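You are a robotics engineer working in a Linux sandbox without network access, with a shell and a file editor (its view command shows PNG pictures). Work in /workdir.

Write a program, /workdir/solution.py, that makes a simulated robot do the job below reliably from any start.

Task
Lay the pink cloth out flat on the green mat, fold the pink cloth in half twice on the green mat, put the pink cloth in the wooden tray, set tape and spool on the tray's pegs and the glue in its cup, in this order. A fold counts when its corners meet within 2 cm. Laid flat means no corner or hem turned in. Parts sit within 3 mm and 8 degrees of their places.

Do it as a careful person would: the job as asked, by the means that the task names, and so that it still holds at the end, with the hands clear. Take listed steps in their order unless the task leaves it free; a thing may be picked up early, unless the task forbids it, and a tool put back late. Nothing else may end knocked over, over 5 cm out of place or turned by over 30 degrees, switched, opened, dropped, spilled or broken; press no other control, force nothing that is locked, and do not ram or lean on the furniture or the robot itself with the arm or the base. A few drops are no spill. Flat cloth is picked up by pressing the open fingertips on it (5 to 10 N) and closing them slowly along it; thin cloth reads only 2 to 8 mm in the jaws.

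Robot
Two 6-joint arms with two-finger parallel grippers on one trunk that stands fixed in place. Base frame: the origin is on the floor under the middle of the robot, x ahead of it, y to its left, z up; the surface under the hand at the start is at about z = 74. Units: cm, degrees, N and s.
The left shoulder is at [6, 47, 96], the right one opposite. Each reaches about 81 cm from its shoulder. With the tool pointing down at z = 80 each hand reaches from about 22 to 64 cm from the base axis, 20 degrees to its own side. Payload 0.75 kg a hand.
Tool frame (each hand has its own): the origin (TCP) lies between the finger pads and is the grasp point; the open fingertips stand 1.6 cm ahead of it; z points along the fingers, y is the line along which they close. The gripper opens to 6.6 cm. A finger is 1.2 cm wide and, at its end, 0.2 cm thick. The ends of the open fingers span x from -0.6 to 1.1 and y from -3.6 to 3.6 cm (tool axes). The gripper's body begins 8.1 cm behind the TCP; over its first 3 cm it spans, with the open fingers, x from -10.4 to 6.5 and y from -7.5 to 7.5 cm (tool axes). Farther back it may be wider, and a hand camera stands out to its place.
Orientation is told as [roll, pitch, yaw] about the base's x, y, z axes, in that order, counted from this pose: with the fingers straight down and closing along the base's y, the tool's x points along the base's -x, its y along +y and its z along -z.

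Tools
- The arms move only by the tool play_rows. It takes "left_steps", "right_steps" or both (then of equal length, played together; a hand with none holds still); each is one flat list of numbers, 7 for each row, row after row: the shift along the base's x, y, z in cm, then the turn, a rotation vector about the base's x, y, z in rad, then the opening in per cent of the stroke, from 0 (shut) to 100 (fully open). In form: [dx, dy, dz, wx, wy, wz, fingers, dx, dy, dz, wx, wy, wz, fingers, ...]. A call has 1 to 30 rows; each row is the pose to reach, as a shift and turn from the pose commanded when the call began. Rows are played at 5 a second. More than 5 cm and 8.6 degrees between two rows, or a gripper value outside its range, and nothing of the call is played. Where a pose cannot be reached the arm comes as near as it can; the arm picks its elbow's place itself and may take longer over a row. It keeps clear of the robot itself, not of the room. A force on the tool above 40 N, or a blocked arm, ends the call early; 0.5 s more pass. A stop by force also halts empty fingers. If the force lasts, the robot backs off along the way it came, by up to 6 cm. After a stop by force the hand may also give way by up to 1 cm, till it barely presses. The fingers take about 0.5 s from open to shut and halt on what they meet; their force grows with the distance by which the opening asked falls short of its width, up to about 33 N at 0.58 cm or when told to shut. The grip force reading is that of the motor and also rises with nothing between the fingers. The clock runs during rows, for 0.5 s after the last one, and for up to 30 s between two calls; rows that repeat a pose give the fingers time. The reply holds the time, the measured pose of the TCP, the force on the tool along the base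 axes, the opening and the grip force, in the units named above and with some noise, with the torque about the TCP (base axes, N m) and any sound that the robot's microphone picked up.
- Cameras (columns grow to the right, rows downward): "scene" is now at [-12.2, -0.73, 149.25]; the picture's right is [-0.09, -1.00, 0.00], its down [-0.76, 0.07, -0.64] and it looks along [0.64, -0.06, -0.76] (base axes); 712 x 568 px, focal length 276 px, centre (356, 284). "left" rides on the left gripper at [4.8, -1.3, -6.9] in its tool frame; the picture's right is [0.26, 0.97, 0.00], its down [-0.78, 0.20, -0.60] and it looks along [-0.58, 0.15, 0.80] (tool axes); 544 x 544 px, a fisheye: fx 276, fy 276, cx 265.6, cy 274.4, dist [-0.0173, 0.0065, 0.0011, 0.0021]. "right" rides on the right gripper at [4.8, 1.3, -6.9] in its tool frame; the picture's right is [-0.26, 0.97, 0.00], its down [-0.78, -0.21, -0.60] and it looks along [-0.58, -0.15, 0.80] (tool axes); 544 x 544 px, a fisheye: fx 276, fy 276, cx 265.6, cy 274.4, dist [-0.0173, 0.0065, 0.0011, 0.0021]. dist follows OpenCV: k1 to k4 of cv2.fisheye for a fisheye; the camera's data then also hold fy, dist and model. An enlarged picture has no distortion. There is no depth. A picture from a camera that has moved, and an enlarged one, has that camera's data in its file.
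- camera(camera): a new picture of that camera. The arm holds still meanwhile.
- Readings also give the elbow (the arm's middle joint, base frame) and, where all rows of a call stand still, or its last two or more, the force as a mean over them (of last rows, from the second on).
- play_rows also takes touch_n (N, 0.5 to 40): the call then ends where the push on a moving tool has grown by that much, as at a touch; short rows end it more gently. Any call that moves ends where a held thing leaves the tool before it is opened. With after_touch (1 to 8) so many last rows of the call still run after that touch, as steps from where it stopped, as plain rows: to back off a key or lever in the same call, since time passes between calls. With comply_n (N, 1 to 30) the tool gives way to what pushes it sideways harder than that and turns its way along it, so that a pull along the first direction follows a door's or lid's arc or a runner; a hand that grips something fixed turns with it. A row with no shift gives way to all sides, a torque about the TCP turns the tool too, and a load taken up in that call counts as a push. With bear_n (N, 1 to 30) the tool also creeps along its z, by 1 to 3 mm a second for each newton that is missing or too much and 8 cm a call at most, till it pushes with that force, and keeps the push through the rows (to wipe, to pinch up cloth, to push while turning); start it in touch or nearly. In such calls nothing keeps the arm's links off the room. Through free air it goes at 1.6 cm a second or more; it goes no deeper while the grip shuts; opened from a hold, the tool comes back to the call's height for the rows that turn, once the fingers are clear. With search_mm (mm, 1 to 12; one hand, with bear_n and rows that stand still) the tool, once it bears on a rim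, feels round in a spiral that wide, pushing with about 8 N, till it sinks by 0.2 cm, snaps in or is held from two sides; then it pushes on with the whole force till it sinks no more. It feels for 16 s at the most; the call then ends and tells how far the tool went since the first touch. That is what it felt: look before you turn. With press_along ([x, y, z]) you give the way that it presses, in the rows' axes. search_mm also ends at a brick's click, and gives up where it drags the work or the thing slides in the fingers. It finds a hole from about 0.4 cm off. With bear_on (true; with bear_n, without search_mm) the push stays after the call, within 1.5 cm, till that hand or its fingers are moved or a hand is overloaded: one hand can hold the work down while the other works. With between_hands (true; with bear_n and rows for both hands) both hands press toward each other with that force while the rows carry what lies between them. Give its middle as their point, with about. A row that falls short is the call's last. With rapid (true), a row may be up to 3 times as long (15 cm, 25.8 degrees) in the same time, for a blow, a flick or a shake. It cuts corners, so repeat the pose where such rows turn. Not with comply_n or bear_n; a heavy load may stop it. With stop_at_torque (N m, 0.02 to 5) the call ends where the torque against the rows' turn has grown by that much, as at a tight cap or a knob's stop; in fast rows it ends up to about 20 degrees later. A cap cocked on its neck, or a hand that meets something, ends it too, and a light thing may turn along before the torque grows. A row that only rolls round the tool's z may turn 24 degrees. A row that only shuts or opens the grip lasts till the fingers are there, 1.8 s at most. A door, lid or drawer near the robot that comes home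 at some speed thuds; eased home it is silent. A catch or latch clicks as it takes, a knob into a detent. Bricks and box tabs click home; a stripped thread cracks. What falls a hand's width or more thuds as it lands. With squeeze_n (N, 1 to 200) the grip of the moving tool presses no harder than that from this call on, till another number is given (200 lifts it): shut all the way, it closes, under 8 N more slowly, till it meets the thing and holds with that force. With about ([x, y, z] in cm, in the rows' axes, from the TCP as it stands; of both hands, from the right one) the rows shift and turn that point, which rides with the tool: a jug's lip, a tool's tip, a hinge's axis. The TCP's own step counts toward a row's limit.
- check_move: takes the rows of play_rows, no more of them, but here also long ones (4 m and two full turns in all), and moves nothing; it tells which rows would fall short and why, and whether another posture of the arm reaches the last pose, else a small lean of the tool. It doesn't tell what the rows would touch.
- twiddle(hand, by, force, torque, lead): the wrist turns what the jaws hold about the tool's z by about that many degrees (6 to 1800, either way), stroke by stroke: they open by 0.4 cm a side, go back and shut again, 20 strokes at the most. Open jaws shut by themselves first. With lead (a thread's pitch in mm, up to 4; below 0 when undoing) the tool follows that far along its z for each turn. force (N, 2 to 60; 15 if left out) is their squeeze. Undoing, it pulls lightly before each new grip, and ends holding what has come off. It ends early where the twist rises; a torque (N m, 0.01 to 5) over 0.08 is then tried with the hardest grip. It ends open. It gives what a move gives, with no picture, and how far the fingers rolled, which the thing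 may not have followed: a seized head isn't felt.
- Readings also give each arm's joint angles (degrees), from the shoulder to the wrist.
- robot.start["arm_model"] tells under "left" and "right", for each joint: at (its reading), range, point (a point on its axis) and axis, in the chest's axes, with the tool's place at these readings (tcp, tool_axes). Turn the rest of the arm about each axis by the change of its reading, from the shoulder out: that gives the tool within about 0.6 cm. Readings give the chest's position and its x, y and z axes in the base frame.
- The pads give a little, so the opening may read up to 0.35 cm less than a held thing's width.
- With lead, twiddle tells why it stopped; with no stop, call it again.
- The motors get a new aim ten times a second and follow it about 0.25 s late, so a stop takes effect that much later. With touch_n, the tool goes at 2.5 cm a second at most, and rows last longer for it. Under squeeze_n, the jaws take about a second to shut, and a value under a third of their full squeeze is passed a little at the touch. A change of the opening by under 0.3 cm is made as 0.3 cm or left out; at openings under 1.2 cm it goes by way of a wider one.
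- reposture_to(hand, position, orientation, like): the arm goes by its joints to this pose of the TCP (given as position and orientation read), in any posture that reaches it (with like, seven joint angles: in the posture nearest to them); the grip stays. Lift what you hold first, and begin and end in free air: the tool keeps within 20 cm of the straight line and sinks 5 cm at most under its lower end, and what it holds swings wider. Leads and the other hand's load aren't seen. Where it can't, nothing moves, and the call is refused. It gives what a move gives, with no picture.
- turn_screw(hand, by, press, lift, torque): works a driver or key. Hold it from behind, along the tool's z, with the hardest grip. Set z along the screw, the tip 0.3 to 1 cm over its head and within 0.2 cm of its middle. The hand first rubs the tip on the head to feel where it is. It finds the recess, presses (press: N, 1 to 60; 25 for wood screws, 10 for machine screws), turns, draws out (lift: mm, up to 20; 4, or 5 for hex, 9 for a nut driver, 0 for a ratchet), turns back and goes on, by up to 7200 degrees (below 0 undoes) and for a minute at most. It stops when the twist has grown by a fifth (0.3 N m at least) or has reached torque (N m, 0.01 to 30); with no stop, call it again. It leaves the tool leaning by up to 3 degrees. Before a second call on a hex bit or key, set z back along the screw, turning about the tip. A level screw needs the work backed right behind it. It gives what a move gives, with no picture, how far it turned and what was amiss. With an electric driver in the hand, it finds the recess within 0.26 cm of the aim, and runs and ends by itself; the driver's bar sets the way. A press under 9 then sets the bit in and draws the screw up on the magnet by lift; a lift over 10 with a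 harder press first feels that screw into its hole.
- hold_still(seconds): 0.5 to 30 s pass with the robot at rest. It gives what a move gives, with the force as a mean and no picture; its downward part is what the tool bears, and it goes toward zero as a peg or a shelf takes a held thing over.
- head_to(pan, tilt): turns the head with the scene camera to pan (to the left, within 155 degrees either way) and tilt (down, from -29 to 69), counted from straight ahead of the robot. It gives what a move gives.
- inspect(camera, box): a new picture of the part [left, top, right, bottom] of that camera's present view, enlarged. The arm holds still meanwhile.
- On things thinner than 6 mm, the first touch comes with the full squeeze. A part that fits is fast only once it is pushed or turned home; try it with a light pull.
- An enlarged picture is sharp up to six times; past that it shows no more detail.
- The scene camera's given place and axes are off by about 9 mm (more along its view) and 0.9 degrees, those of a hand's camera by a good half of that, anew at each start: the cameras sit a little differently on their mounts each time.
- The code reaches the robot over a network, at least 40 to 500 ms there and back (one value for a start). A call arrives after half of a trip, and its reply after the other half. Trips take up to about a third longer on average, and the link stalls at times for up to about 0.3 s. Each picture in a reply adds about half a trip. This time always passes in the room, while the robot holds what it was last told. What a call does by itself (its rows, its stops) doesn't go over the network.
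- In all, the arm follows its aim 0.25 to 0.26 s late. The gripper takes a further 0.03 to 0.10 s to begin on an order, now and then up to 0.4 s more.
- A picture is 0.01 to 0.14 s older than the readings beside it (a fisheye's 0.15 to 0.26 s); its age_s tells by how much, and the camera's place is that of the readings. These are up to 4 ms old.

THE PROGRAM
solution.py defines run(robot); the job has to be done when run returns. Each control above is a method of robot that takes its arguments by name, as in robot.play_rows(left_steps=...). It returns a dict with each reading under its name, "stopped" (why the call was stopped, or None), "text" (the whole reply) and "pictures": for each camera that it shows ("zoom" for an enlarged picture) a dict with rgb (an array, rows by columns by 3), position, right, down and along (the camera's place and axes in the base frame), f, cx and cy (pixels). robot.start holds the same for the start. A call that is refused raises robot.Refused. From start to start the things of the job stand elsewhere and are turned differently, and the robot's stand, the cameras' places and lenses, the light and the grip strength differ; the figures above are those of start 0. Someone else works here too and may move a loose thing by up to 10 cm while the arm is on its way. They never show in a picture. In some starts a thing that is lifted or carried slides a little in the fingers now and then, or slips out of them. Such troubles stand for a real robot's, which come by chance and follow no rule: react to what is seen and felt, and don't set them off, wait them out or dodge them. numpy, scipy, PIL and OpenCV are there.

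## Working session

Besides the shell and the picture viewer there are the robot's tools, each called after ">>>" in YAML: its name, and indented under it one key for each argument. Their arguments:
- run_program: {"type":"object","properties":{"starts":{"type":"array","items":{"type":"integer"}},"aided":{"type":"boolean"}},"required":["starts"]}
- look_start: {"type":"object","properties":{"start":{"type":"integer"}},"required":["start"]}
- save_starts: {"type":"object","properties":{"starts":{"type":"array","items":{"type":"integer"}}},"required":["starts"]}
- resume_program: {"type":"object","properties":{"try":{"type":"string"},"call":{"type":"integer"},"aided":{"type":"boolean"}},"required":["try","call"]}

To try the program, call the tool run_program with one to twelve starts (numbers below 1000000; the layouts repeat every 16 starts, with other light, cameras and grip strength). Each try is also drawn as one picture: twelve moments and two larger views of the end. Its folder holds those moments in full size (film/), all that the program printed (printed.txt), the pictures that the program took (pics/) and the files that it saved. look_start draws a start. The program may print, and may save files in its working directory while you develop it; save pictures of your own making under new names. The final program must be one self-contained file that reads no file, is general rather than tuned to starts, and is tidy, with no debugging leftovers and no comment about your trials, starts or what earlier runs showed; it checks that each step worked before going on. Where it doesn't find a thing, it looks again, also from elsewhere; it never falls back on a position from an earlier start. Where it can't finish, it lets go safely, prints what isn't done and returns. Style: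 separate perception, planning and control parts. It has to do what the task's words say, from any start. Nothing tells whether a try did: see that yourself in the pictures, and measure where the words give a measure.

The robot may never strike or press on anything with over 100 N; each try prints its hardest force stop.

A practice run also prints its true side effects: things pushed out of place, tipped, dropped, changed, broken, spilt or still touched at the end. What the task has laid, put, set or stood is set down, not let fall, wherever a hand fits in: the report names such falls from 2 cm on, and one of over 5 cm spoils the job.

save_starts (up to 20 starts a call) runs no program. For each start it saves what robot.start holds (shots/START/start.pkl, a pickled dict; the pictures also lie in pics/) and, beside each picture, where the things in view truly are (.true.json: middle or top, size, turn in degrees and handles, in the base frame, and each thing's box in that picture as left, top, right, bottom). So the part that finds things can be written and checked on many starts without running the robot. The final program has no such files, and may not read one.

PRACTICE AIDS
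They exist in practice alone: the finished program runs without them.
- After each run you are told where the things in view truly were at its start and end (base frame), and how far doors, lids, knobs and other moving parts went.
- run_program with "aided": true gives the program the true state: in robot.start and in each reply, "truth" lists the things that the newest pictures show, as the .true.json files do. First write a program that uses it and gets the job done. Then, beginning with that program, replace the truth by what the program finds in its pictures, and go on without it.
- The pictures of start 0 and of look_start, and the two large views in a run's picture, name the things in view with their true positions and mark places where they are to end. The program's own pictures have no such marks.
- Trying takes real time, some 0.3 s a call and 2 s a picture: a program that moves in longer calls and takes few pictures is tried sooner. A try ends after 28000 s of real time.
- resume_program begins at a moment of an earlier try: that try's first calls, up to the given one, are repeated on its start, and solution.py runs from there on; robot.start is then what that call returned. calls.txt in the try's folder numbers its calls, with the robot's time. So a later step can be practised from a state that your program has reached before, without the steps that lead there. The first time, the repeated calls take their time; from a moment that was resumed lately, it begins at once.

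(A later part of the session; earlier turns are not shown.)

View /tmp/m.png

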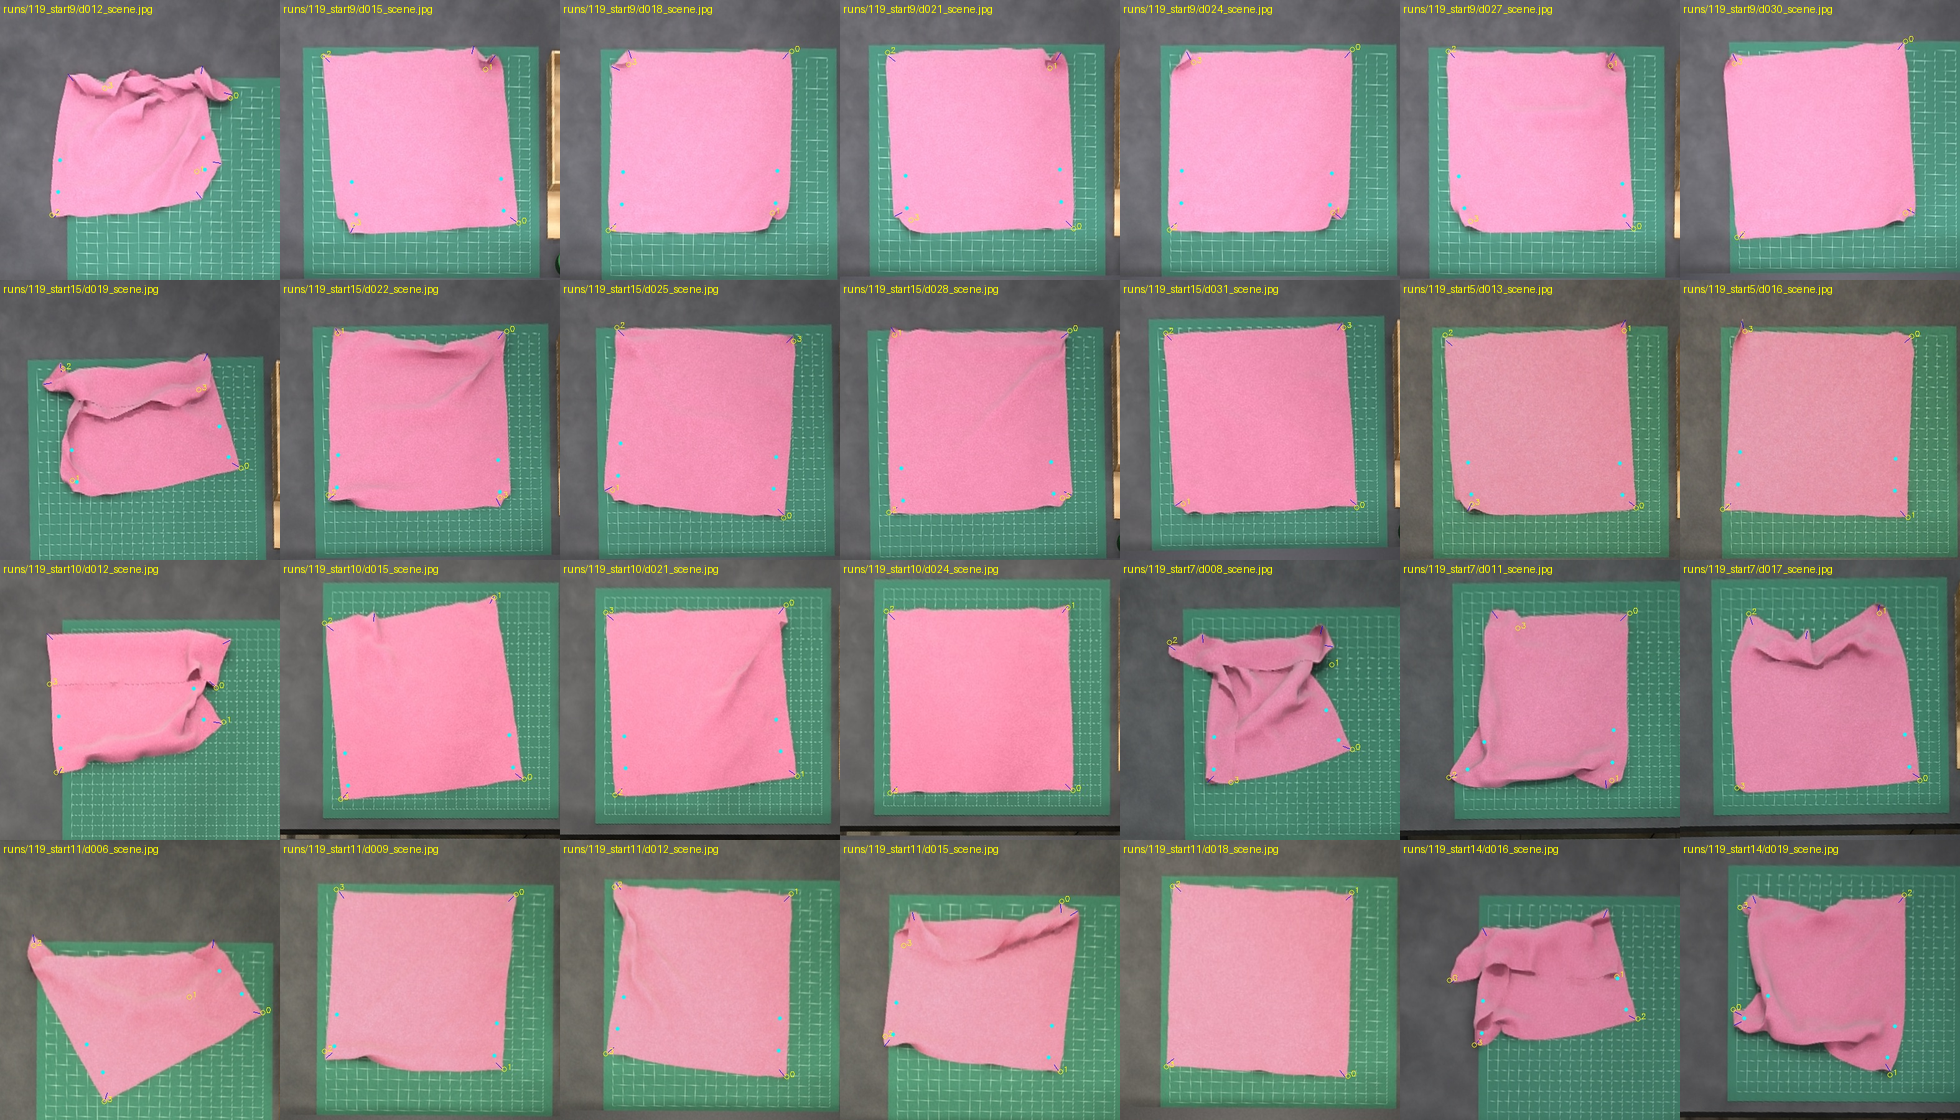

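```bash
cd /workdir; wc -l src/*.py; cat src/10_base.py src/40_arm.py
```

```text
   298 src/10_base.py
   175 src/20_cloth_vision.py
   174 src/30_part_vision.py
   178 src/40_arm.py
   240 src/50_plan.py
    59 src/55_part_plan.py
   308 src/60_control.py
   323 src/70_spread.py
   169 src/75_fold.py
   125 src/90_parts.py
    33 src/95_job.py
  2082 total
"""Spread, fold and stow a cloth, then set tape, spool and glue on the tray's fittings.

Parts: geometry, perception, arm model, planning, control, and the steps of the job.
Units are cm, degrees and N in the base frame; joint angles are in radians.
"""
import copy
import itertools
import math
from typing import NamedTuple

import cv2
import numpy as np
from scipy.optimize import least_squares
from scipy.spatial.transform import Rotation

SIDES = ("left", "right")
OTHER = {"left": "right", "right": "left"}
SIGN = {"left": 1.0, "right": -1.0}
UP = np.array([0.0, 0.0, 1.0])
DOWNWARD = [0, 0, -1]

TABLE_Z = 74.0
MAT_Z = 74.2
MAT_HALF = 23.0                  # the mat's lines are 2 cm apart and end 2 cm inside its edge
CLOTH = 35.0                     # the side of the square cloth
STROKE = 6.6
TIP_AHEAD = 1.6                  # from the TCP to the fingertips
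TIP_CORNER_X = 0.93              # tool x of the fingertip corner that the hand camera sees
TIPS = np.array([0.35, 0.0, TIP_AHEAD])
TOOL_DOWN = np.diag([-1.0, 1.0, -1.0])


class Trouble(Exception):
    """A step did not go as planned and has to be looked at again."""


class Spoilt(Exception):
    """The cloth has lost its shape or place and has to be spread out afresh."""


# ======================================================================== geometry

def norm(v):
    return float(np.linalg.norm(v))


def unit(v):
    return np.asarray(v, float) / max(norm(v), 1e-9)


def wrap(angle, period=360.0):
    return (angle + period / 2) % period - period / 2


def bearing(v):
    return math.degrees(math.atan2(v[1], v[0]))


def toward(angle):
    return np.array([math.cos(math.radians(angle)), math.sin(math.radians(angle))])


def cross2(a, b):
    return a[..., 0] * b[..., 1] - a[..., 1] * b[..., 0]


def at(xy, z):
    return np.array([xy[0], xy[1], z], float)


def turn(axes, angles):
    return Rotation.from_euler(axes, angles, degrees=True).as_matrix()


def turn_by(vector):
    return Rotation.from_rotvec(vector).as_matrix()


def turn_vector(matrix):
    return Rotation.from_matrix(matrix).as_rotvec()


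class Frame(NamedTuple):
    """A place and heading on the table."""
    origin: np.ndarray
    yaw: float

    def to_base(self, local):
        return np.asarray(local, float) @ turn("z", self.yaw)[:2, :2].T + self.origin

    def to_local(self, xy):
        return (np.asarray(xy, float)[..., :2] - self.origin) @ turn("z", self.yaw)[:2, :2]


class View:
    """A picture with its camera's lens and pose."""

    def __init__(self, picture):
        self.rgb = np.ascontiguousarray(picture["rgb"])
        self.p = np.array(picture["position"], float)
        axes = np.array([picture["right"], picture["down"], picture["along"]], float).T
        self.R = Rotation.from_matrix(axes).as_matrix()
        self.f = float(picture["f"])
        self.centre = np.array([picture["cx"], picture["cy"]], float) - 0.5
        fisheye = picture.get("model") == "fisheye"
        self.lens = [*np.asarray(picture["dist"], float)[::-1], 1.0] if fisheye else None

    def posed(self, p, R):
        view = copy.copy(self)
        view.p, view.R = p, R
        return view

    def rays(self, pixels):
        m = (np.asarray(pixels, float) - self.centre) / self.f
        radius = np.maximum(np.linalg.norm(m, axis=-1, keepdims=True), 1e-9)
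        angle = np.arctan(radius)
        if self.lens is not None:
            for _ in range(8):
                angle = radius / np.polyval(self.lens, angle * angle)
        return np.concatenate([m / radius * np.sin(angle), np.cos(angle)], -1) @ self.R.T

    def on_level(self, pixels, z):
        rays = self.rays(pixels)
        return (self.p + rays * ((z - self.p[2]) / np.minimum(rays[..., 2:], -1e-3)))[..., :2]

    def pixels(self, points):
        q = (np.asarray(points, float) - self.p) @ self.R
        if self.lens is None:
            return q[..., :2] / np.maximum(q[..., 2:], 1e-3) * self.f + self.centre
        radius = np.maximum(np.linalg.norm(q[..., :2], axis=-1, keepdims=True), 1e-9)
        angle = np.arctan2(radius, q[..., 2:])
        return q[..., :2] / radius * angle * np.polyval(self.lens, angle * angle) * self.f + self.centre

    def shows(self, points):
        """Which points lie within the picture, and within a fisheye's circle."""
        pixels = self.pixels(points)
        inside = np.all((pixels > 4) & (pixels < np.array(self.rgb.shape[1::-1]) - 5), -1)
        return inside & (self.lens is None or np.linalg.norm(pixels - self.centre, axis=-1) < 1.05 * self.f)

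    def sample(self, image, points):
        uv = self.pixels(points).astype(np.float32)
        return cv2.remap(image, uv[..., 0], uv[..., 1], cv2.INTER_LINEAR)


class TopView:
    """A square of one level, redrawn from above: far is up and left is left."""

    def __init__(self, view, centre, half, z, cell=0.1):
        self.corner, self.cell = np.asarray(centre[:2], float) + half, cell
        steps = np.arange(int(2 * half / cell)) * cell
        x, y = np.meshgrid(self.corner[0] - steps, self.corner[1] - steps, indexing="ij")
        self.points = np.stack([x, y, np.full_like(x, z)], -1)
        self.rgb = view.sample(view.rgb, self.points)

    def to_base(self, pixels):
        return self.corner - np.asarray(pixels, float)[..., ::-1] * self.cell

    def to_pixels(self, xy):
        return ((self.corner - np.asarray(xy, float)[..., :2]) / self.cell)[..., ::-1]


# ======================================================================== perception: mat and fingers

def colour_mask(rgb, hues, saturation, value, blur=1.0):
    """Pixels with a hue (0 to 180, may wrap round) in this range and enough colour and light."""
    h, s, v = cv2.split(cv2.cvtColor(cv2.GaussianBlur(rgb, (0, 0), blur), cv2.COLOR_RGB2HSV))
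    within = (h.astype(int) - hues[0]) % 180 <= (hues[1] - hues[0]) % 180
    return (within & (s >= saturation) & (v >= value)).astype(np.uint8)


def disc(size):
    return cv2.getStructuringElement(cv2.MORPH_ELLIPSE, (size, size))


def largest_contour(mask):
    contours, _ = cv2.findContours(mask, cv2.RETR_EXTERNAL, cv2.CHAIN_APPROX_NONE)
    return max(contours, key=cv2.contourArea) if contours else None


def mat_mask(rgb):
    return cv2.morphologyEx(colour_mask(rgb, (66, 95), 45, 35, 1.5), cv2.MORPH_CLOSE, disc(5))


def line_points(rgb):
    """Points on the mat's bright lines, with the lines' directions, in pixels."""
    light = np.log(cv2.GaussianBlur(rgb[..., :2].astype(np.float32).sum(2), (0, 0), 1.3) + 8)
    gx, gy = (cv2.Sobel(light, cv2.CV_32F, *order) / 8 for order in ((1, 0), (0, 1)))
    xx, xy, yy = (cv2.Sobel(light, cv2.CV_32F, *order) / 4 for order in ((2, 0), (1, 1), (0, 2)))
    spread = np.hypot((xx - yy) / 2, xy)
    across, along = (xx + yy) / 2 - spread, (xx + yy) / 2 + spread
    angle = 0.5 * np.arctan2(-2 * xy, yy - xx)
    offset = -(gx * np.cos(angle) + gy * np.sin(angle)) / np.minimum(across, -1e-6)
    crest = (across < -0.008) & (np.abs(along) < -0.25 * across) & (np.abs(offset) < 0.55)
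    v, u = np.nonzero(crest & (cv2.erode(mat_mask(rgb), disc(11)) > 0))
    keep = slice(None, None, max(1, len(u) // 2000))
    v, u = v[keep], u[keep]
    normal = np.c_[np.cos(angle[v, u]), np.sin(angle[v, u])]
    return np.c_[u, v] + normal * offset[v, u][:, None], normal[:, ::-1] * [1, -1]


def fit_grid(view, yaw, rough):
    """Camera pose from the mat's lines.

    Returns the camera's axes in the mat's frame, its place over the mat's middle modulo the
    2 cm pitch, and its height; None if too few lines fit. With rough, the given axes may be
    several degrees off.
    """
    pixels, tangents = line_points(view.rgb)
    to_mat = turn("z", -yaw)
    rays = view.rays(pixels) @ to_mat.T
    planes = np.cross(rays, view.rays(pixels + tangents) @ to_mat.T)
    steep = rays[:, 2] < -0.4
    rays, planes = rays[steep], planes[steep] / np.linalg.norm(planes[steep], axis=1, keepdims=True)
    if len(rays) < 150:
        return None

    def slant(w):
        turned = planes @ turn_by(w).T
        return turned[:, :2][np.arange(len(turned)), np.abs(turned[:, :2]).argmin(1)]

    w = np.zeros(3)
    for scale in (0.1, 0.03) if rough else ():
        w = least_squares(lambda w: np.r_[slant(w), 0.3 * w], w, loss="cauchy", f_scale=scale).x
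    straight = np.abs(slant(w)) < 0.12
    axis = np.abs((planes @ turn_by(w).T)[straight, :2]).argmax(1)
    rays = rays[straight]
    if min(axis.sum(), (1 - axis).sum()) < 50:
        return None
    weight = rays[:, 2] ** 2

    def slopes(w):
        turned = rays @ turn_by(w).T
        return turned[np.arange(len(rays)), axis] / -turned[:, 2]

    def misses(x):
        return wrap(x[5] * slopes(x[:3]) + x[3:5][axis] + 1.0, 2.0) * weight

    height = view.p[2] - MAT_Z
    heights = height + np.arange(-1.0, 1.0, 0.015) * (2.5 + 0.03 * height)
    waves = np.exp(1j * np.pi * heights[:, None] * slopes(w)) * weight
    sums = np.stack([waves[:, axis == k].sum(1) for k in (0, 1)], 1)
    best = np.abs(sums).sum(1).argmax()
    x = np.r_[w, 1.0 - np.angle(sums[best]) / np.pi, heights[best]]
    for scale in (0.2, 0.05):
        x = least_squares(misses, x, loss="cauchy", f_scale=scale).x
    if np.mean(np.abs(misses(x)) / weight < 0.15) < 0.8:
        return None
    return turn_by(x[:3]) @ to_mat @ view.R, x[3:5], x[5]


def find_mat(view):
    """The mat's frame, from its far and side edges: the robot may hide the near one."""
    top = TopView(view, (50.0, 0.0), 60.0, MAT_Z, 0.15)
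    contour = largest_contour(cv2.morphologyEx(mat_mask(top.rgb), cv2.MORPH_OPEN, disc(15)))
    if contour is None or cv2.contourArea(contour) * top.cell ** 2 < 1.5 * MAT_HALF ** 2:
        return None
    edge = top.to_base(contour[:, 0]).astype(np.float32)
    box = cv2.boxPoints(cv2.minAreaRect(edge))
    axes = Frame(np.zeros(2), wrap(bearing(box[1] - box[0]), 90.0))
    local = axes.to_local(edge)
    middle = [local[:, 0].max() - MAT_HALF, (local[:, 1].max() + local[:, 1].min()) / 2]
    return Frame(axes.to_base(middle), axes.yaw)


def locate_on_mat(view, mat):
    """The view with the camera pose that the mat's lines and edges give, or None."""
    fit = fit_grid(view, mat.yaw, rough=True)
    if fit is None:
        return None
    R, phase, height = fit
    guess = mat.to_local(view.p)
    guess = guess + wrap(phase - guess, 2.0)
    pixels = np.mgrid[4:view.rgb.shape[1]:4, 4:view.rgb.shape[0]:4].reshape(2, -1).T
    green = mat_mask(view.rgb)[pixels[:, 1], pixels[:, 0]] > 0
    lit = green | (view.rgb[pixels[:, 1], pixels[:, 0]].max(1) > 45)
    ground = view.posed(at(guess, height), R).on_level(pixels[lit], 0.0)
    shifts = np.array(list(itertools.product((-4.0, -2.0, 0.0, 2.0, 4.0), repeat=2)))
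    wrong = [np.sum((np.abs(ground + s).max(1) < MAT_HALF) != green[lit]) + 3 * s @ s for s in shifts]
    place = mat.to_base(guess + shifts[np.argmin(wrong)])
    return view.posed(at(place, MAT_Z + height), turn("z", mat.yaw) @ R)


def find_fingertips(view):
    """Pixels of the two open fingertips' corners; the view is posed in the tool frame."""
    light = np.log(cv2.GaussianBlur(view.rgb[..., 1], (0, 0), 0.8).astype(np.float32) + 12)
    light = np.clip((light - 2.4) * 80, 0, 255).astype(np.uint8)
    tips = []
    for sign in (-1, 1):
        corner = np.array([TIP_CORNER_X, sign * STROKE / 2, TIP_AHEAD])
        start = view.pixels(corner).round().astype(int) - 55
        window = light[start[1]:start[1] + 110, start[0]:start[0] + 110]
        _, dark = cv2.threshold(window, 0, 1, cv2.THRESH_BINARY_INV + cv2.THRESH_OTSU)
        edge = largest_contour(dark)[:, 0] + start
        outward = unit(view.pixels(corner + [0.1, -0.05 * sign, 0.05]) - view.pixels(corner))
        reach = edge @ outward
        tips.append(edge[reach > reach.max() - 1.0].mean(0) + 1.5 * outward)
    return np.array(tips)


# ======================================================================== arm model

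class Place(NamedTuple):
    """Where a hand is to be: its fingertips, its front's heading, and the fingers' tilt to the front and left."""
    p: np.ndarray
    heading: float
    tilt: float = 0.0
    roll: float = 0.0

    def moved(self, shift):
        return self._replace(p=self.p + shift)

    def at_height(self, z):
        return self._replace(p=at(self.p, z))


class Arm:
    """Kinematics of one arm, and the errors of its readings as learnt from views of the mat."""

    # Joint zeros (6), give under gravity (3), base shift (3), camera shift (3) and turn (3).
    USUAL = np.r_[np.radians([0, 1.0, -1.2, 0, 0, 0, -0.6, 1.9, 0.0]), np.zeros(9)]
    SPREAD = np.r_[np.radians([1.5, 1, 1, 4, 3, 4, 0.3, 0.4, 0.3]), 1.5, 1.5, 0.3, 0.7, 0.7, 0.9,
                   np.radians([0.4, 0.4, 0.4])]
    FRICTION = np.radians([0.22, 0.68, 0.52, 0.3, 0.42, 0.28])
    WRIST_REACH = 58.3
    MOST_SPIN = 145.0

    def __init__(self, side, start):
        model = start["arm_model"][side]
        points = np.array(model["point"], float)
        self.shoulder = np.array(start["chest position"], float) + points[1]
        self.upper, self.fore = norm(points[3] - points[1]), norm(points[5] - points[3])
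        self.hand = norm(np.array(model["tcp"]) - points[5])
        self.side = side
        p, R = self.read_pose(start)
        camera = View(start["pictures"][side])
        self.mount_p, self.mount_R = R.T @ (camera.p - p), R.T @ camera.R
        self.errors = self.USUAL.copy()
        self.sightings, self.tip_rays = [], []

    def read_pose(self, reply):
        return (np.array(reply[self.side + "_position"], float),
                turn("xyz", reply[self.side + "_orientation"]) @ TOOL_DOWN)

    def forward(self, q):
        q = np.asarray(q, float)
        waist, upper, fore = q[..., 0], q[..., 1], q[..., 1] + q[..., 2]
        R = (Rotation.from_euler("ZY", np.stack([waist, fore], -1))
             * Rotation.from_euler("ZYZ", q[..., 3:])).as_matrix()
        out = self.upper * np.sin(upper) + self.fore * np.sin(fore)
        rise = self.upper * np.cos(upper) + self.fore * np.cos(fore)
        wrist = self.shoulder + np.stack([out * np.cos(waist), out * np.sin(waist), rise], -1)
        return wrist + self.hand * R[..., 2], R

    def inverse(self, p, R):
        wrist = p - self.hand * R[:, 2] - self.shoulder
        a, b = self.upper, self.fore
        d = min(norm(wrist), a + b - 0.3)
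        waist = math.atan2(wrist[1], wrist[0])
        upper = math.atan2(norm(wrist[:2]), wrist[2]) - math.acos((a * a + d * d - b * b) / (2 * a * d))
        elbow = math.pi - math.acos((a * a + b * b - d * d) / (2 * a * b))
        forearm = Rotation.from_euler("ZY", [waist, upper + elbow])
        return np.r_[waist, upper, elbow, (forearm.inv() * Rotation.from_matrix(R)).as_euler("ZYZ")]

    def deviation(self, q, errors):
        """True minus read joint angles."""
        fore = q[..., 1] + q[..., 2]
        hand = 8.0 * np.sin(fore + q[..., 4])
        elbow = self.fore * np.sin(fore) + hand
        shoulder = self.upper * np.sin(q[..., 1]) + elbow
        zero = np.zeros_like(hand)
        give = np.stack([zero, errors[6] * shoulder, errors[7] * elbow, zero, errors[8] * hand, zero], -1)
        return errors[:6] + give / 50.0

    def true_pose(self, q, errors=None):
        errors = self.errors if errors is None else errors
        p, R = self.forward(q + self.deviation(q, errors))
        return p + errors[9:12], R

    def camera_pose(self, q, errors):
        p, R = self.true_pose(q, errors)
        return p + R @ (self.mount_p + errors[12:15]), R @ turn_by(errors[15:]) @ self.mount_R

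    def joints_for(self, place):
        """The joint readings at which the hand truly is at this place."""
        R = self.rotation(place)
        q = self.inverse(place.p - R @ TIPS - self.errors[9:12], R)
        return q - self.deviation(q, self.errors)

    def joints_at(self, view):
        R = view.R @ self.mount_R.T
        return self.inverse(view.p - R @ self.mount_p, R)

    def corrected(self, view):
        return view.posed(*self.camera_pose(self.joints_at(view), self.errors))

    def learn_fingertips(self, view):
        in_tool = view.posed(self.mount_p, self.mount_R)
        self.tip_rays.append(in_tool.rays(find_fingertips(in_tool)))

    def learn(self, view, located):
        """Take in one picture whose true camera pose is known, and fit the errors anew."""
        self.sightings.append((self.joints_at(view), located.p, located.R))
        q, places, axes = (np.array(column) for column in zip(*self.sightings))
        tips = np.array([[TIP_CORNER_X, sign * STROKE / 2, TIP_AHEAD] for sign in (-1, 1)])
        rays = np.median(self.tip_rays, 0) if self.tip_rays else np.zeros((2, 3))

        def misfit(x):
            errors = self.USUAL + x * self.SPREAD
            p, R = self.camera_pose(q, errors)
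            tip_miss = np.cross(rays @ turn_by(errors[15:]).T, tips - self.mount_p - errors[12:15])
            return np.r_[(p - places).ravel() / 0.06, turn_vector(R @ axes.transpose(0, 2, 1)).ravel() / 0.002,
                         tip_miss.ravel() / 0.03, x]

        start = (self.errors - self.USUAL) / self.SPREAD
        self.errors = self.USUAL + least_squares(misfit, start, loss="soft_l1", f_scale=3.0).x * self.SPREAD

    def azimuth(self, p):
        return bearing(np.asarray(p[:2]) - self.shoulder[:2])

    def spin(self, p, heading):
        return wrap(heading - self.azimuth(p))

    def track(self, start, end, turning, count):
        """Joint readings along a straight way on which the hand turns by this much against the arm."""
        places = []
        for u in np.linspace(0.0, 1.0, count):
            p = start.p + u * (end.p - start.p)
            heading = self.azimuth(p) + self.spin(start.p, start.heading) + u * turning
            places.append(Place(p, heading, *(start[2:] + u * np.subtract(end[2:], start[2:]))))
        return np.unwrap([self.joints_for(place) for place in places], axis=0)

    def way_round(self, start, end):
        """The turn from one heading to another that keeps the last joint within its range."""
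        short = wrap(self.spin(end.p, end.heading) - self.spin(start.p, start.heading))
        last = self.track(start, end, short, 5)[-1, 5]
        return short if abs(last) <= math.pi else short + math.copysign(360.0, last)

    def allowed(self, place):
        """The place with the nearest heading that the wrist's last joint can take."""
        spin = np.clip(self.spin(place.p, place.heading), -self.MOST_SPIN, self.MOST_SPIN)
        return place._replace(heading=self.azimuth(place.p) + spin)

    def upright(self, place):
        """The place with the fingers turned straight down, and its heading kept as far as the last joint allows."""
        last = math.degrees(self.joints_for(place)[5])
        spin = wrap(self.spin(place.p, place.heading) + last) - last
        return Place(place.p, self.azimuth(place.p) + np.clip(spin, -self.MOST_SPIN, self.MOST_SPIN))

    def overreach(self, p, fingers):
        """How far the wrist would be beyond its reach with the fingers pointing this way."""
        wrist = p - (self.hand + TIP_AHEAD) * fingers - self.errors[9:12]
        return np.linalg.norm(wrist - self.shoulder, axis=-1) - self.WRIST_REACH

    def rotation(self, place):
        """The tool's axes at a place, leaning outward by as much as the reach demands."""
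        R = turn("ZYX", [place.heading, -place.tilt, place.roll]) @ TOOL_DOWN
        if self.overreach(place.p, R[:, 2]) <= 0:
            return R
        axis = at(toward(self.azimuth(place.p) - 90.0), 0.0)
        leans = turn_by(np.radians(np.arange(0.0, 85.0, 0.5))[:, None] * axis) @ R
        beyond = np.maximum(self.overreach(place.p, leans[:, :, 2]), 0.0)
        return leans[beyond.argmin()]

    def can_take(self, *places):
        """Whether the hand can go through these places with its wrist well within reach and range."""
        if self.overreach(places[0].p, turn("ZYX", [places[0].heading, -places[0].tilt, places[0].roll]) @ -UP) > 1.5:
            return False
        twist, bend, spin = np.degrees(np.unwrap([self.joints_for(place)[3:] for place in places], axis=0)).T
        return max(abs(twist)) < 110.0 and 14.0 < min(bend) and max(bend) < 120.0 and max(abs(spin)) < 168.0

    def level_tilt(self, p, heading):
        """The least tilt that reaches p with both fingertips equally high, or None."""
        for tilt in sorted(range(-34, 45, 2), key=abs):
            if self.overreach(p, turn("ZY", [heading, -tilt]) @ -UP) <= -0.2:
                return float(tilt)
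        return None
```

```bash
cd /workdir; cat src/60_control.py
```

```text
# ======================================================================== control

class Rig:
    """Moves the hands in true coordinates and takes calibrated pictures."""

    def __init__(self, robot):
        self.robot, self.reply = robot, robot.start
        self.arms = {side: Arm(side, robot.start) for side in SIDES}
        self.lag = {side: np.zeros(6) for side in SIDES}
        self.opening = {side: STROKE for side in SIDES}
        self.empty = {side: 0.0 for side in SIDES}
        self.aim = {}
        for side, arm in self.arms.items():
            p, R = arm.read_pose(robot.start)
            self.aim[side] = Place(p + R @ TIPS, bearing(-R[:, 0]))
        self.scene = View(robot.start["pictures"]["scene"])
        self.mat = self.tray = None
        self.standing = {}

    # ---- readings

    def joints(self, side):
        arm = self.arms[side]
        return arm.inverse(*arm.read_pose(self.reply))

    def pose(self, side):
        return self.arms[side].true_pose(self.joints(side))

    def place(self, side):
        return self.aim[side]._replace(p=self.tips(side))

    def tips(self, side):
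        p, R = self.pose(side)
        return p + R @ TIPS

    def width(self, side):
        return self.reply[side + "_width"]

    # ---- pictures

    def scene_view(self, points):
        """An enlarged picture of the scene camera that shows these points."""
        pixels = self.scene.pixels(points)
        size = np.array(self.scene.rgb.shape[1::-1])
        box = np.r_[np.clip(pixels.min(0), 0, size - 20), np.clip(pixels.max(0), 20, size)]
        reply = self.robot.inspect(camera="scene", box=[int(v) for v in box])
        return View(reply["pictures"]["zoom"]).posed(self.scene.p, self.scene.R)

    def table_view(self, centre, half, height=5.0):
        half = np.broadcast_to(half, 2)
        return self.scene_view([at(centre[:2] + half * [i, j], z) for i in (-1, 1) for j in (-1, 1)
                                for z in (TABLE_Z, TABLE_Z + height)])

    def hand_view(self, side, learn=False):
        """A hand camera's picture; with learn, the mat in it also refines the arm's model."""
        arm = self.arms[side]
        view = View(self.robot.camera(camera=side)["pictures"][side])
        if learn:
            guess = arm.corrected(view)
            located = locate_on_mat(guess, self.mat)
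            if located and (len(arm.sightings) < 3 or norm(located.p - guess.p) < 1.0):
                if len(arm.tip_rays) < 5 and self.width(side) > STROKE - 0.1:
                    arm.learn_fingertips(view)
                arm.learn(view, located)
        return arm.corrected(view)

    def survey(self):
        """Finds the tray, to the right of the mat, and the feet of the parts; the right hand is to be parked."""
        centre = self.mat.to_base([0.0, -38.0])
        for half in ((28.0, 30.0), (36.0, 42.0)):
            view = self.table_view(centre, half, 10.0)
            tray = find_tray(view, centre)
            if tray is not None:
                break
            self.go("right", self.rest_place("right").moved([-6.0, -14.0, 6.0]))
        else:
            raise Trouble("the tray is not in view")
        self.tray, self.standing = tray, {}
        for part in PARTS:
            self.spot(view, part, tray.to_base([-14.0, 0.0]), 32.0)

    def spot(self, view, part, centre, half):
        """Notes where a part stands, if this view shows it on the table, the mat or the tray."""
        foot = find_part(view, part, centre, half)
        if foot is None or self.level_at(foot) != TABLE_Z:
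            foot = find_part(view, part, centre, half, TRAY_Z) if foot is None else foot
            foot = None if foot is None else find_part(view, part, foot, 2.0, self.level_at(foot))
        if foot is not None:
            self.standing[part] = foot

    def level_at(self, xy):
        x, y = self.tray.to_local(xy)
        if TRAY_NEAR - 1.0 < x < TRAY_HALF and abs(y) < TRAY_HALF + 1.0:
            return TRAY_Z
        return MAT_Z if np.abs(self.mat.to_local(xy)).max() < MAT_HALF else TABLE_Z

    def room(self, side):
        return Room(self.arms[side], self.tray, self.standing, self.tips(OTHER[side]))

    # ---- motion

    def _leg(self, starts, ends, speed):
        """Joint readings for the rows of one straight leg, the same number for each hand."""
        turns = {s: self.arms[s].way_round(starts[s], ends[s]) for s in ends}
        size = max(max(norm(ends[s].p - starts[s].p), abs(turns[s]) / 3,
                       norm(np.subtract(ends[s][2:], starts[s][2:])) / 3) for s in ends)
        count = 2 + int(size / 1.5)
        tracks, effort = {}, np.full(count - 1, 1e-6)
        for side, end in ends.items():
            tracks[side] = self.arms[side].track(starts[side], end, turns[side], count)
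            p, R = self.arms[side].forward(tracks[side])
            angles = np.linalg.norm(turn_vector(R[1:] @ R[:-1].transpose(0, 2, 1)), axis=1)
            effort = np.max([effort, np.linalg.norm(np.diff(p, axis=0), axis=1) / speed, np.degrees(angles) / 6.8], 0)
        run = np.r_[0.0, np.cumsum(effort)]
        marks = np.linspace(0.0, run[-1], math.ceil(run[-1]) + 1)
        return {s: np.array([np.interp(marks, run, joint) for joint in t.T]).T for s, t in tracks.items()}

    def _commands(self, side, track):
        """Commanded joints for a track, led ahead of it by each joint's friction band."""
        now = self.joints(side)
        fade = np.clip(1.0 - np.arange(len(track)) / min(len(track) - 1, 6), 0.0, 1.0)[:, None]
        track = track + fade * (now - track[0])
        lags, anchor = [self.lag[side]], now.copy()
        for q in track[1:]:
            moves = np.abs(q - anchor) > 0.001
            lags.append(np.where(moves, np.sign(q - anchor) * Arm.FRICTION, lags[-1]))
            anchor[moves] = q[moves]
        self.lag[side] = lags[-1]
        return track + np.array(lags)

    def follow(self, paths, speed=3.6, settle=0, opening=None, may_stop=False, **options):
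        """Moves one or both hands through lists of places; speed is in cm a row."""
        starts, legs = {side: self.place(side) for side in paths}, []
        for ends in zip(*paths.values()):
            ends = dict(zip(paths, ends))
            legs.append(self._leg(starts, ends, speed))
            starts = ends
        poses = {}
        for side in paths:
            track = np.vstack([legs[0][side][:1]] + [leg[side][1:] for leg in legs])
            poses[side] = self._commands(side, track)
            self.aim[side] = starts[side]
            if opening is not None:
                self.opening[side] = opening
        while self._too_long(poses).any():
            gaps = np.nonzero(self._too_long(poses))[0]
            poses = {s: np.insert(q, gaps + 1, (q[gaps] + q[gaps + 1]) / 2, 0) for s, q in poses.items()}
        poses = {s: self.arms[s].forward(np.vstack([q] + [q[-1:]] * settle)) for s, q in poses.items()}
        count = len(next(iter(poses.values()))[0]) - 1
        bounds = np.linspace(0, count, math.ceil(count / 30) + 1).round().astype(int)
        for first, last in zip(bounds[:-1], bounds[1:]):
            rows = {side: np.c_[p[first + 1:last + 1] - p[first], turn_vector(R[first + 1:last + 1] @ R[first].T),
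                                np.full(last - first, self.opening[side])] for side, (p, R) in poses.items()}
            stopped = self.play(rows, **options)
            if stopped:
                for side in paths:
                    self.lag[side] = np.zeros(6)
                    self.aim[side] = self.place(side)._replace(heading=bearing(self.pose(side)[1][:, 1]) - 90.0)
                if may_stop:
                    return stopped
                raise Trouble(stopped)
        return None

    def _too_long(self, commands):
        long = False
        for side, q in commands.items():
            p, R = self.arms[side].forward(q)
            turns = np.linalg.norm(turn_vector(R[1:] @ R[:-1].transpose(0, 2, 1)), axis=1)
            long = long | (np.linalg.norm(np.diff(p, axis=0), axis=1) > 4.9) | (np.degrees(turns) > 8.4)
        return long

    def play(self, rows, **options):
        """Plays rows whose last column is the opening in cm; returns why it stopped, if it did."""
        scale = [1, 1, 1, 1, 1, 1, 100.0 / STROKE]
        steps = {side + "_steps": [round(float(v), 5) for v in (np.asarray(r) * scale).ravel()]
                 for side, r in rows.items()}
        self.reply = self.robot.play_rows(**steps, **options)
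        return self.reply["stopped"]

    def go(self, side, *places, **options):
        return self.follow({side: places}, **options)

    def reach(self, side, place, tolerance, tries=3, speed=2.0):
        """Goes to a place and corrects until the hand is there."""
        for _ in range(tries):
            if norm(self.tips(side) - place.p) < tolerance:
                break
            self.go(side, place, settle=1, speed=speed)

    def home_in(self, places, tolerance, slack=0.0):
        """Comes down to places the same way each time, so that the joints' friction repeats, till they are met.

        Up to slack is borne in other directions than that in which the fingers close.
        """
        def is_met(side, place):
            miss = self.tips(side) - place.p
            return abs(miss[:2] @ toward(place.heading + 90.0)) < tolerance and norm(miss) < max(tolerance, slack)

        for _ in range(4):
            backs = {side: at(0.8 * toward(self.arms[side].azimuth(p.p) + 140.0), 1.1) for side, p in places.items()}
            self.follow({side: [p.moved(backs[side])._replace(roll=p.roll + 1.5), p] for side, p in places.items()},
                        speed=0.7, settle=1)
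            places = {side: place for side, place in places.items() if not is_met(side, place)}
            if not places:
                break

    def sink(self, side, depth, **options):
        """Goes slowly straight down, with no allowance for joints that turn round."""
        depths = np.linspace(0.0, depth, 2 + int(depth / 0.2))[1:]
        return self.play({side: [[0, 0, -d, 0, 0, 0, self.opening[side]] for d in depths]}, **options)

    def fingers(self, sides, *openings, **options):
        """Works the fingers through these openings while the hands stand still."""
        for side in sides:
            self.opening[side] = openings[-1]
        return self.play({side: [[0, 0, 0, 0, 0, 0, w] for w in openings] for side in sides}, **options)

    def rest_place(self, side):
        p = at(self.arms[side].shoulder[:2] + 27.0 * toward(-SIGN[side] * 8.0), 102.0)
        return Place(p, self.arms[side].azimuth(p))

    def way_up(self, side, z):
        """Places that lift a hand to at least this height, and then to where it can turn clear of the other one."""
        start, away = self.place(side), (self.tips(side) - self.tips(OTHER[side]))[:2]
        top = self.arms[side].upright(start).at_height(max(start.p[2], z))
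        return [start.at_height(min(start.p[2] + 4.0, top.p[2])), top.moved(at(unit(away) * np.clip(27.0 - norm(away), 0.0, 8.0), 0.0))]

    def park(self, *sides):
        """Lifts open hands and takes them out of the scene camera's way."""
        paths = {side: self.way_up(side, 86.0) + [self.rest_place(side)] for side in sides
                 if norm(self.tips(side) - self.rest_place(side).p) > 2.0}
        if paths:
            self.follow(paths, may_stop=True)
        for side in paths:
            twist, bend = self.reply[side + "_joint angles"][4:6]
            if abs(twist) > 60.0 or bend < 20.0 or norm(self.tips(side) - self.rest_place(side).p) > 5.0:
                self.untangle(side)

    def untangle(self, side):
        """Brings an arm that has stuck, or whose wrist has turned over, to its rest place in its usual posture."""
        rest = self.rest_place(side)
        self.go(side, self.place(side).at_height(max(self.tips(side)[2], 97.0)), may_stop=True)
        self.reply = self.robot.reposture_to(hand=side, position=[float(v) for v in rest.p + TIP_AHEAD * UP],
                                             orientation=[0.0, 0.0, rest.heading],
                                             like=list(self.robot.start[side + "_joint angles"]))
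        self.lag[side], self.aim[side] = np.zeros(6), rest

    def gather(self, sides, force, opening=0.0):
        """Presses the open fingertips on the table and closes them slowly along it."""
        width = self.opening[sides[0]]
        closing = np.linspace(width, opening, 1 + math.ceil((width - opening) / 0.9))
        if self.fingers(sides, *[width] * 11, *closing, opening, opening, bear_n=force, press_along=DOWNWARD):
            self.fingers(sides, opening, opening)

    def shut(self, *sides):
        if self.fingers(sides, 0.0):
            self.fingers(sides, 0.0)

    def holds(self, side):
        return self.opening[side] == 0.0 and self.width(side) > self.empty[side] + 0.105

    def let_go_safely(self):
        """Lowers what the hands hold until it is borne, opens them and takes them away."""
        try:
            for side in SIDES:
                if self.holds(side):
                    self.go(side, self.place(side).at_height(TABLE_Z + 1.5), speed=1.0, touch_n=8.0, may_stop=True)
            self.fingers(SIDES, STROKE)
            self.park(*SIDES)
        except (Trouble, self.robot.Refused) as trouble:
            print("could not take the hands away:", trouble)

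    # ---- calibration

    def calibrate(self):
        """Ties the scene camera and both arms to the mat, whose lines give true poses."""
        self.follow({side: [self.rest_place(side)] for side in SIDES}, opening=0.0, settle=3)
        self.empty = {side: self.width(side) for side in SIDES}
        self.scene = View(self.robot.camera(camera="scene")["pictures"]["scene"])
        mat = find_mat(self.scene)
        if mat is None:
            raise Trouble("the mat is not in view")
        view = self.table_view(mat.origin, MAT_HALF + 4.0, 0.0)
        mat = find_mat(view) or mat
        fit = fit_grid(view, mat.yaw, rough=False)
        if fit is not None:
            R, phase, height = fit
            view = view.posed(at(view.p, MAT_Z + height), turn("z", mat.yaw) @ R)
            mat = mat._replace(origin=(find_mat(view) or mat).origin)
            mat = mat._replace(origin=mat.to_base(wrap(mat.to_local(view.p) - phase, 2.0)))
            self.scene = self.scene.posed(view.p, view.R)
        self.mat = mat
        near = ((-15, 16, 86, 0), (-14, 17, 82, 55), (6, 17, 83, -10), (-3, 15, 79, -45), (-3, 4, 84, -35))
        turns = {"left": (0, 1, 2, 3, 4), "right": (4, 3, 2, 1, 0)}
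        for step in range(len(near)):
            paths = {}
            for side in SIDES:
                x, y, z, spin = near[turns[side][step]]
                p = at(mat.to_base([x, SIGN[side] * y]), z)
                paths[side] = [Place(p, self.arms[side].azimuth(p) + SIGN[side] * spin)]
            self.follow(paths, opening=STROKE, settle=2)
            for side in SIDES:
                self.hand_view(side, learn=True)
        if min(len(arm.sightings) for arm in self.arms.values()) < 2:
            raise Trouble("the hand cameras do not see the mat")
        self.park(*SIDES)
        self.survey()
```

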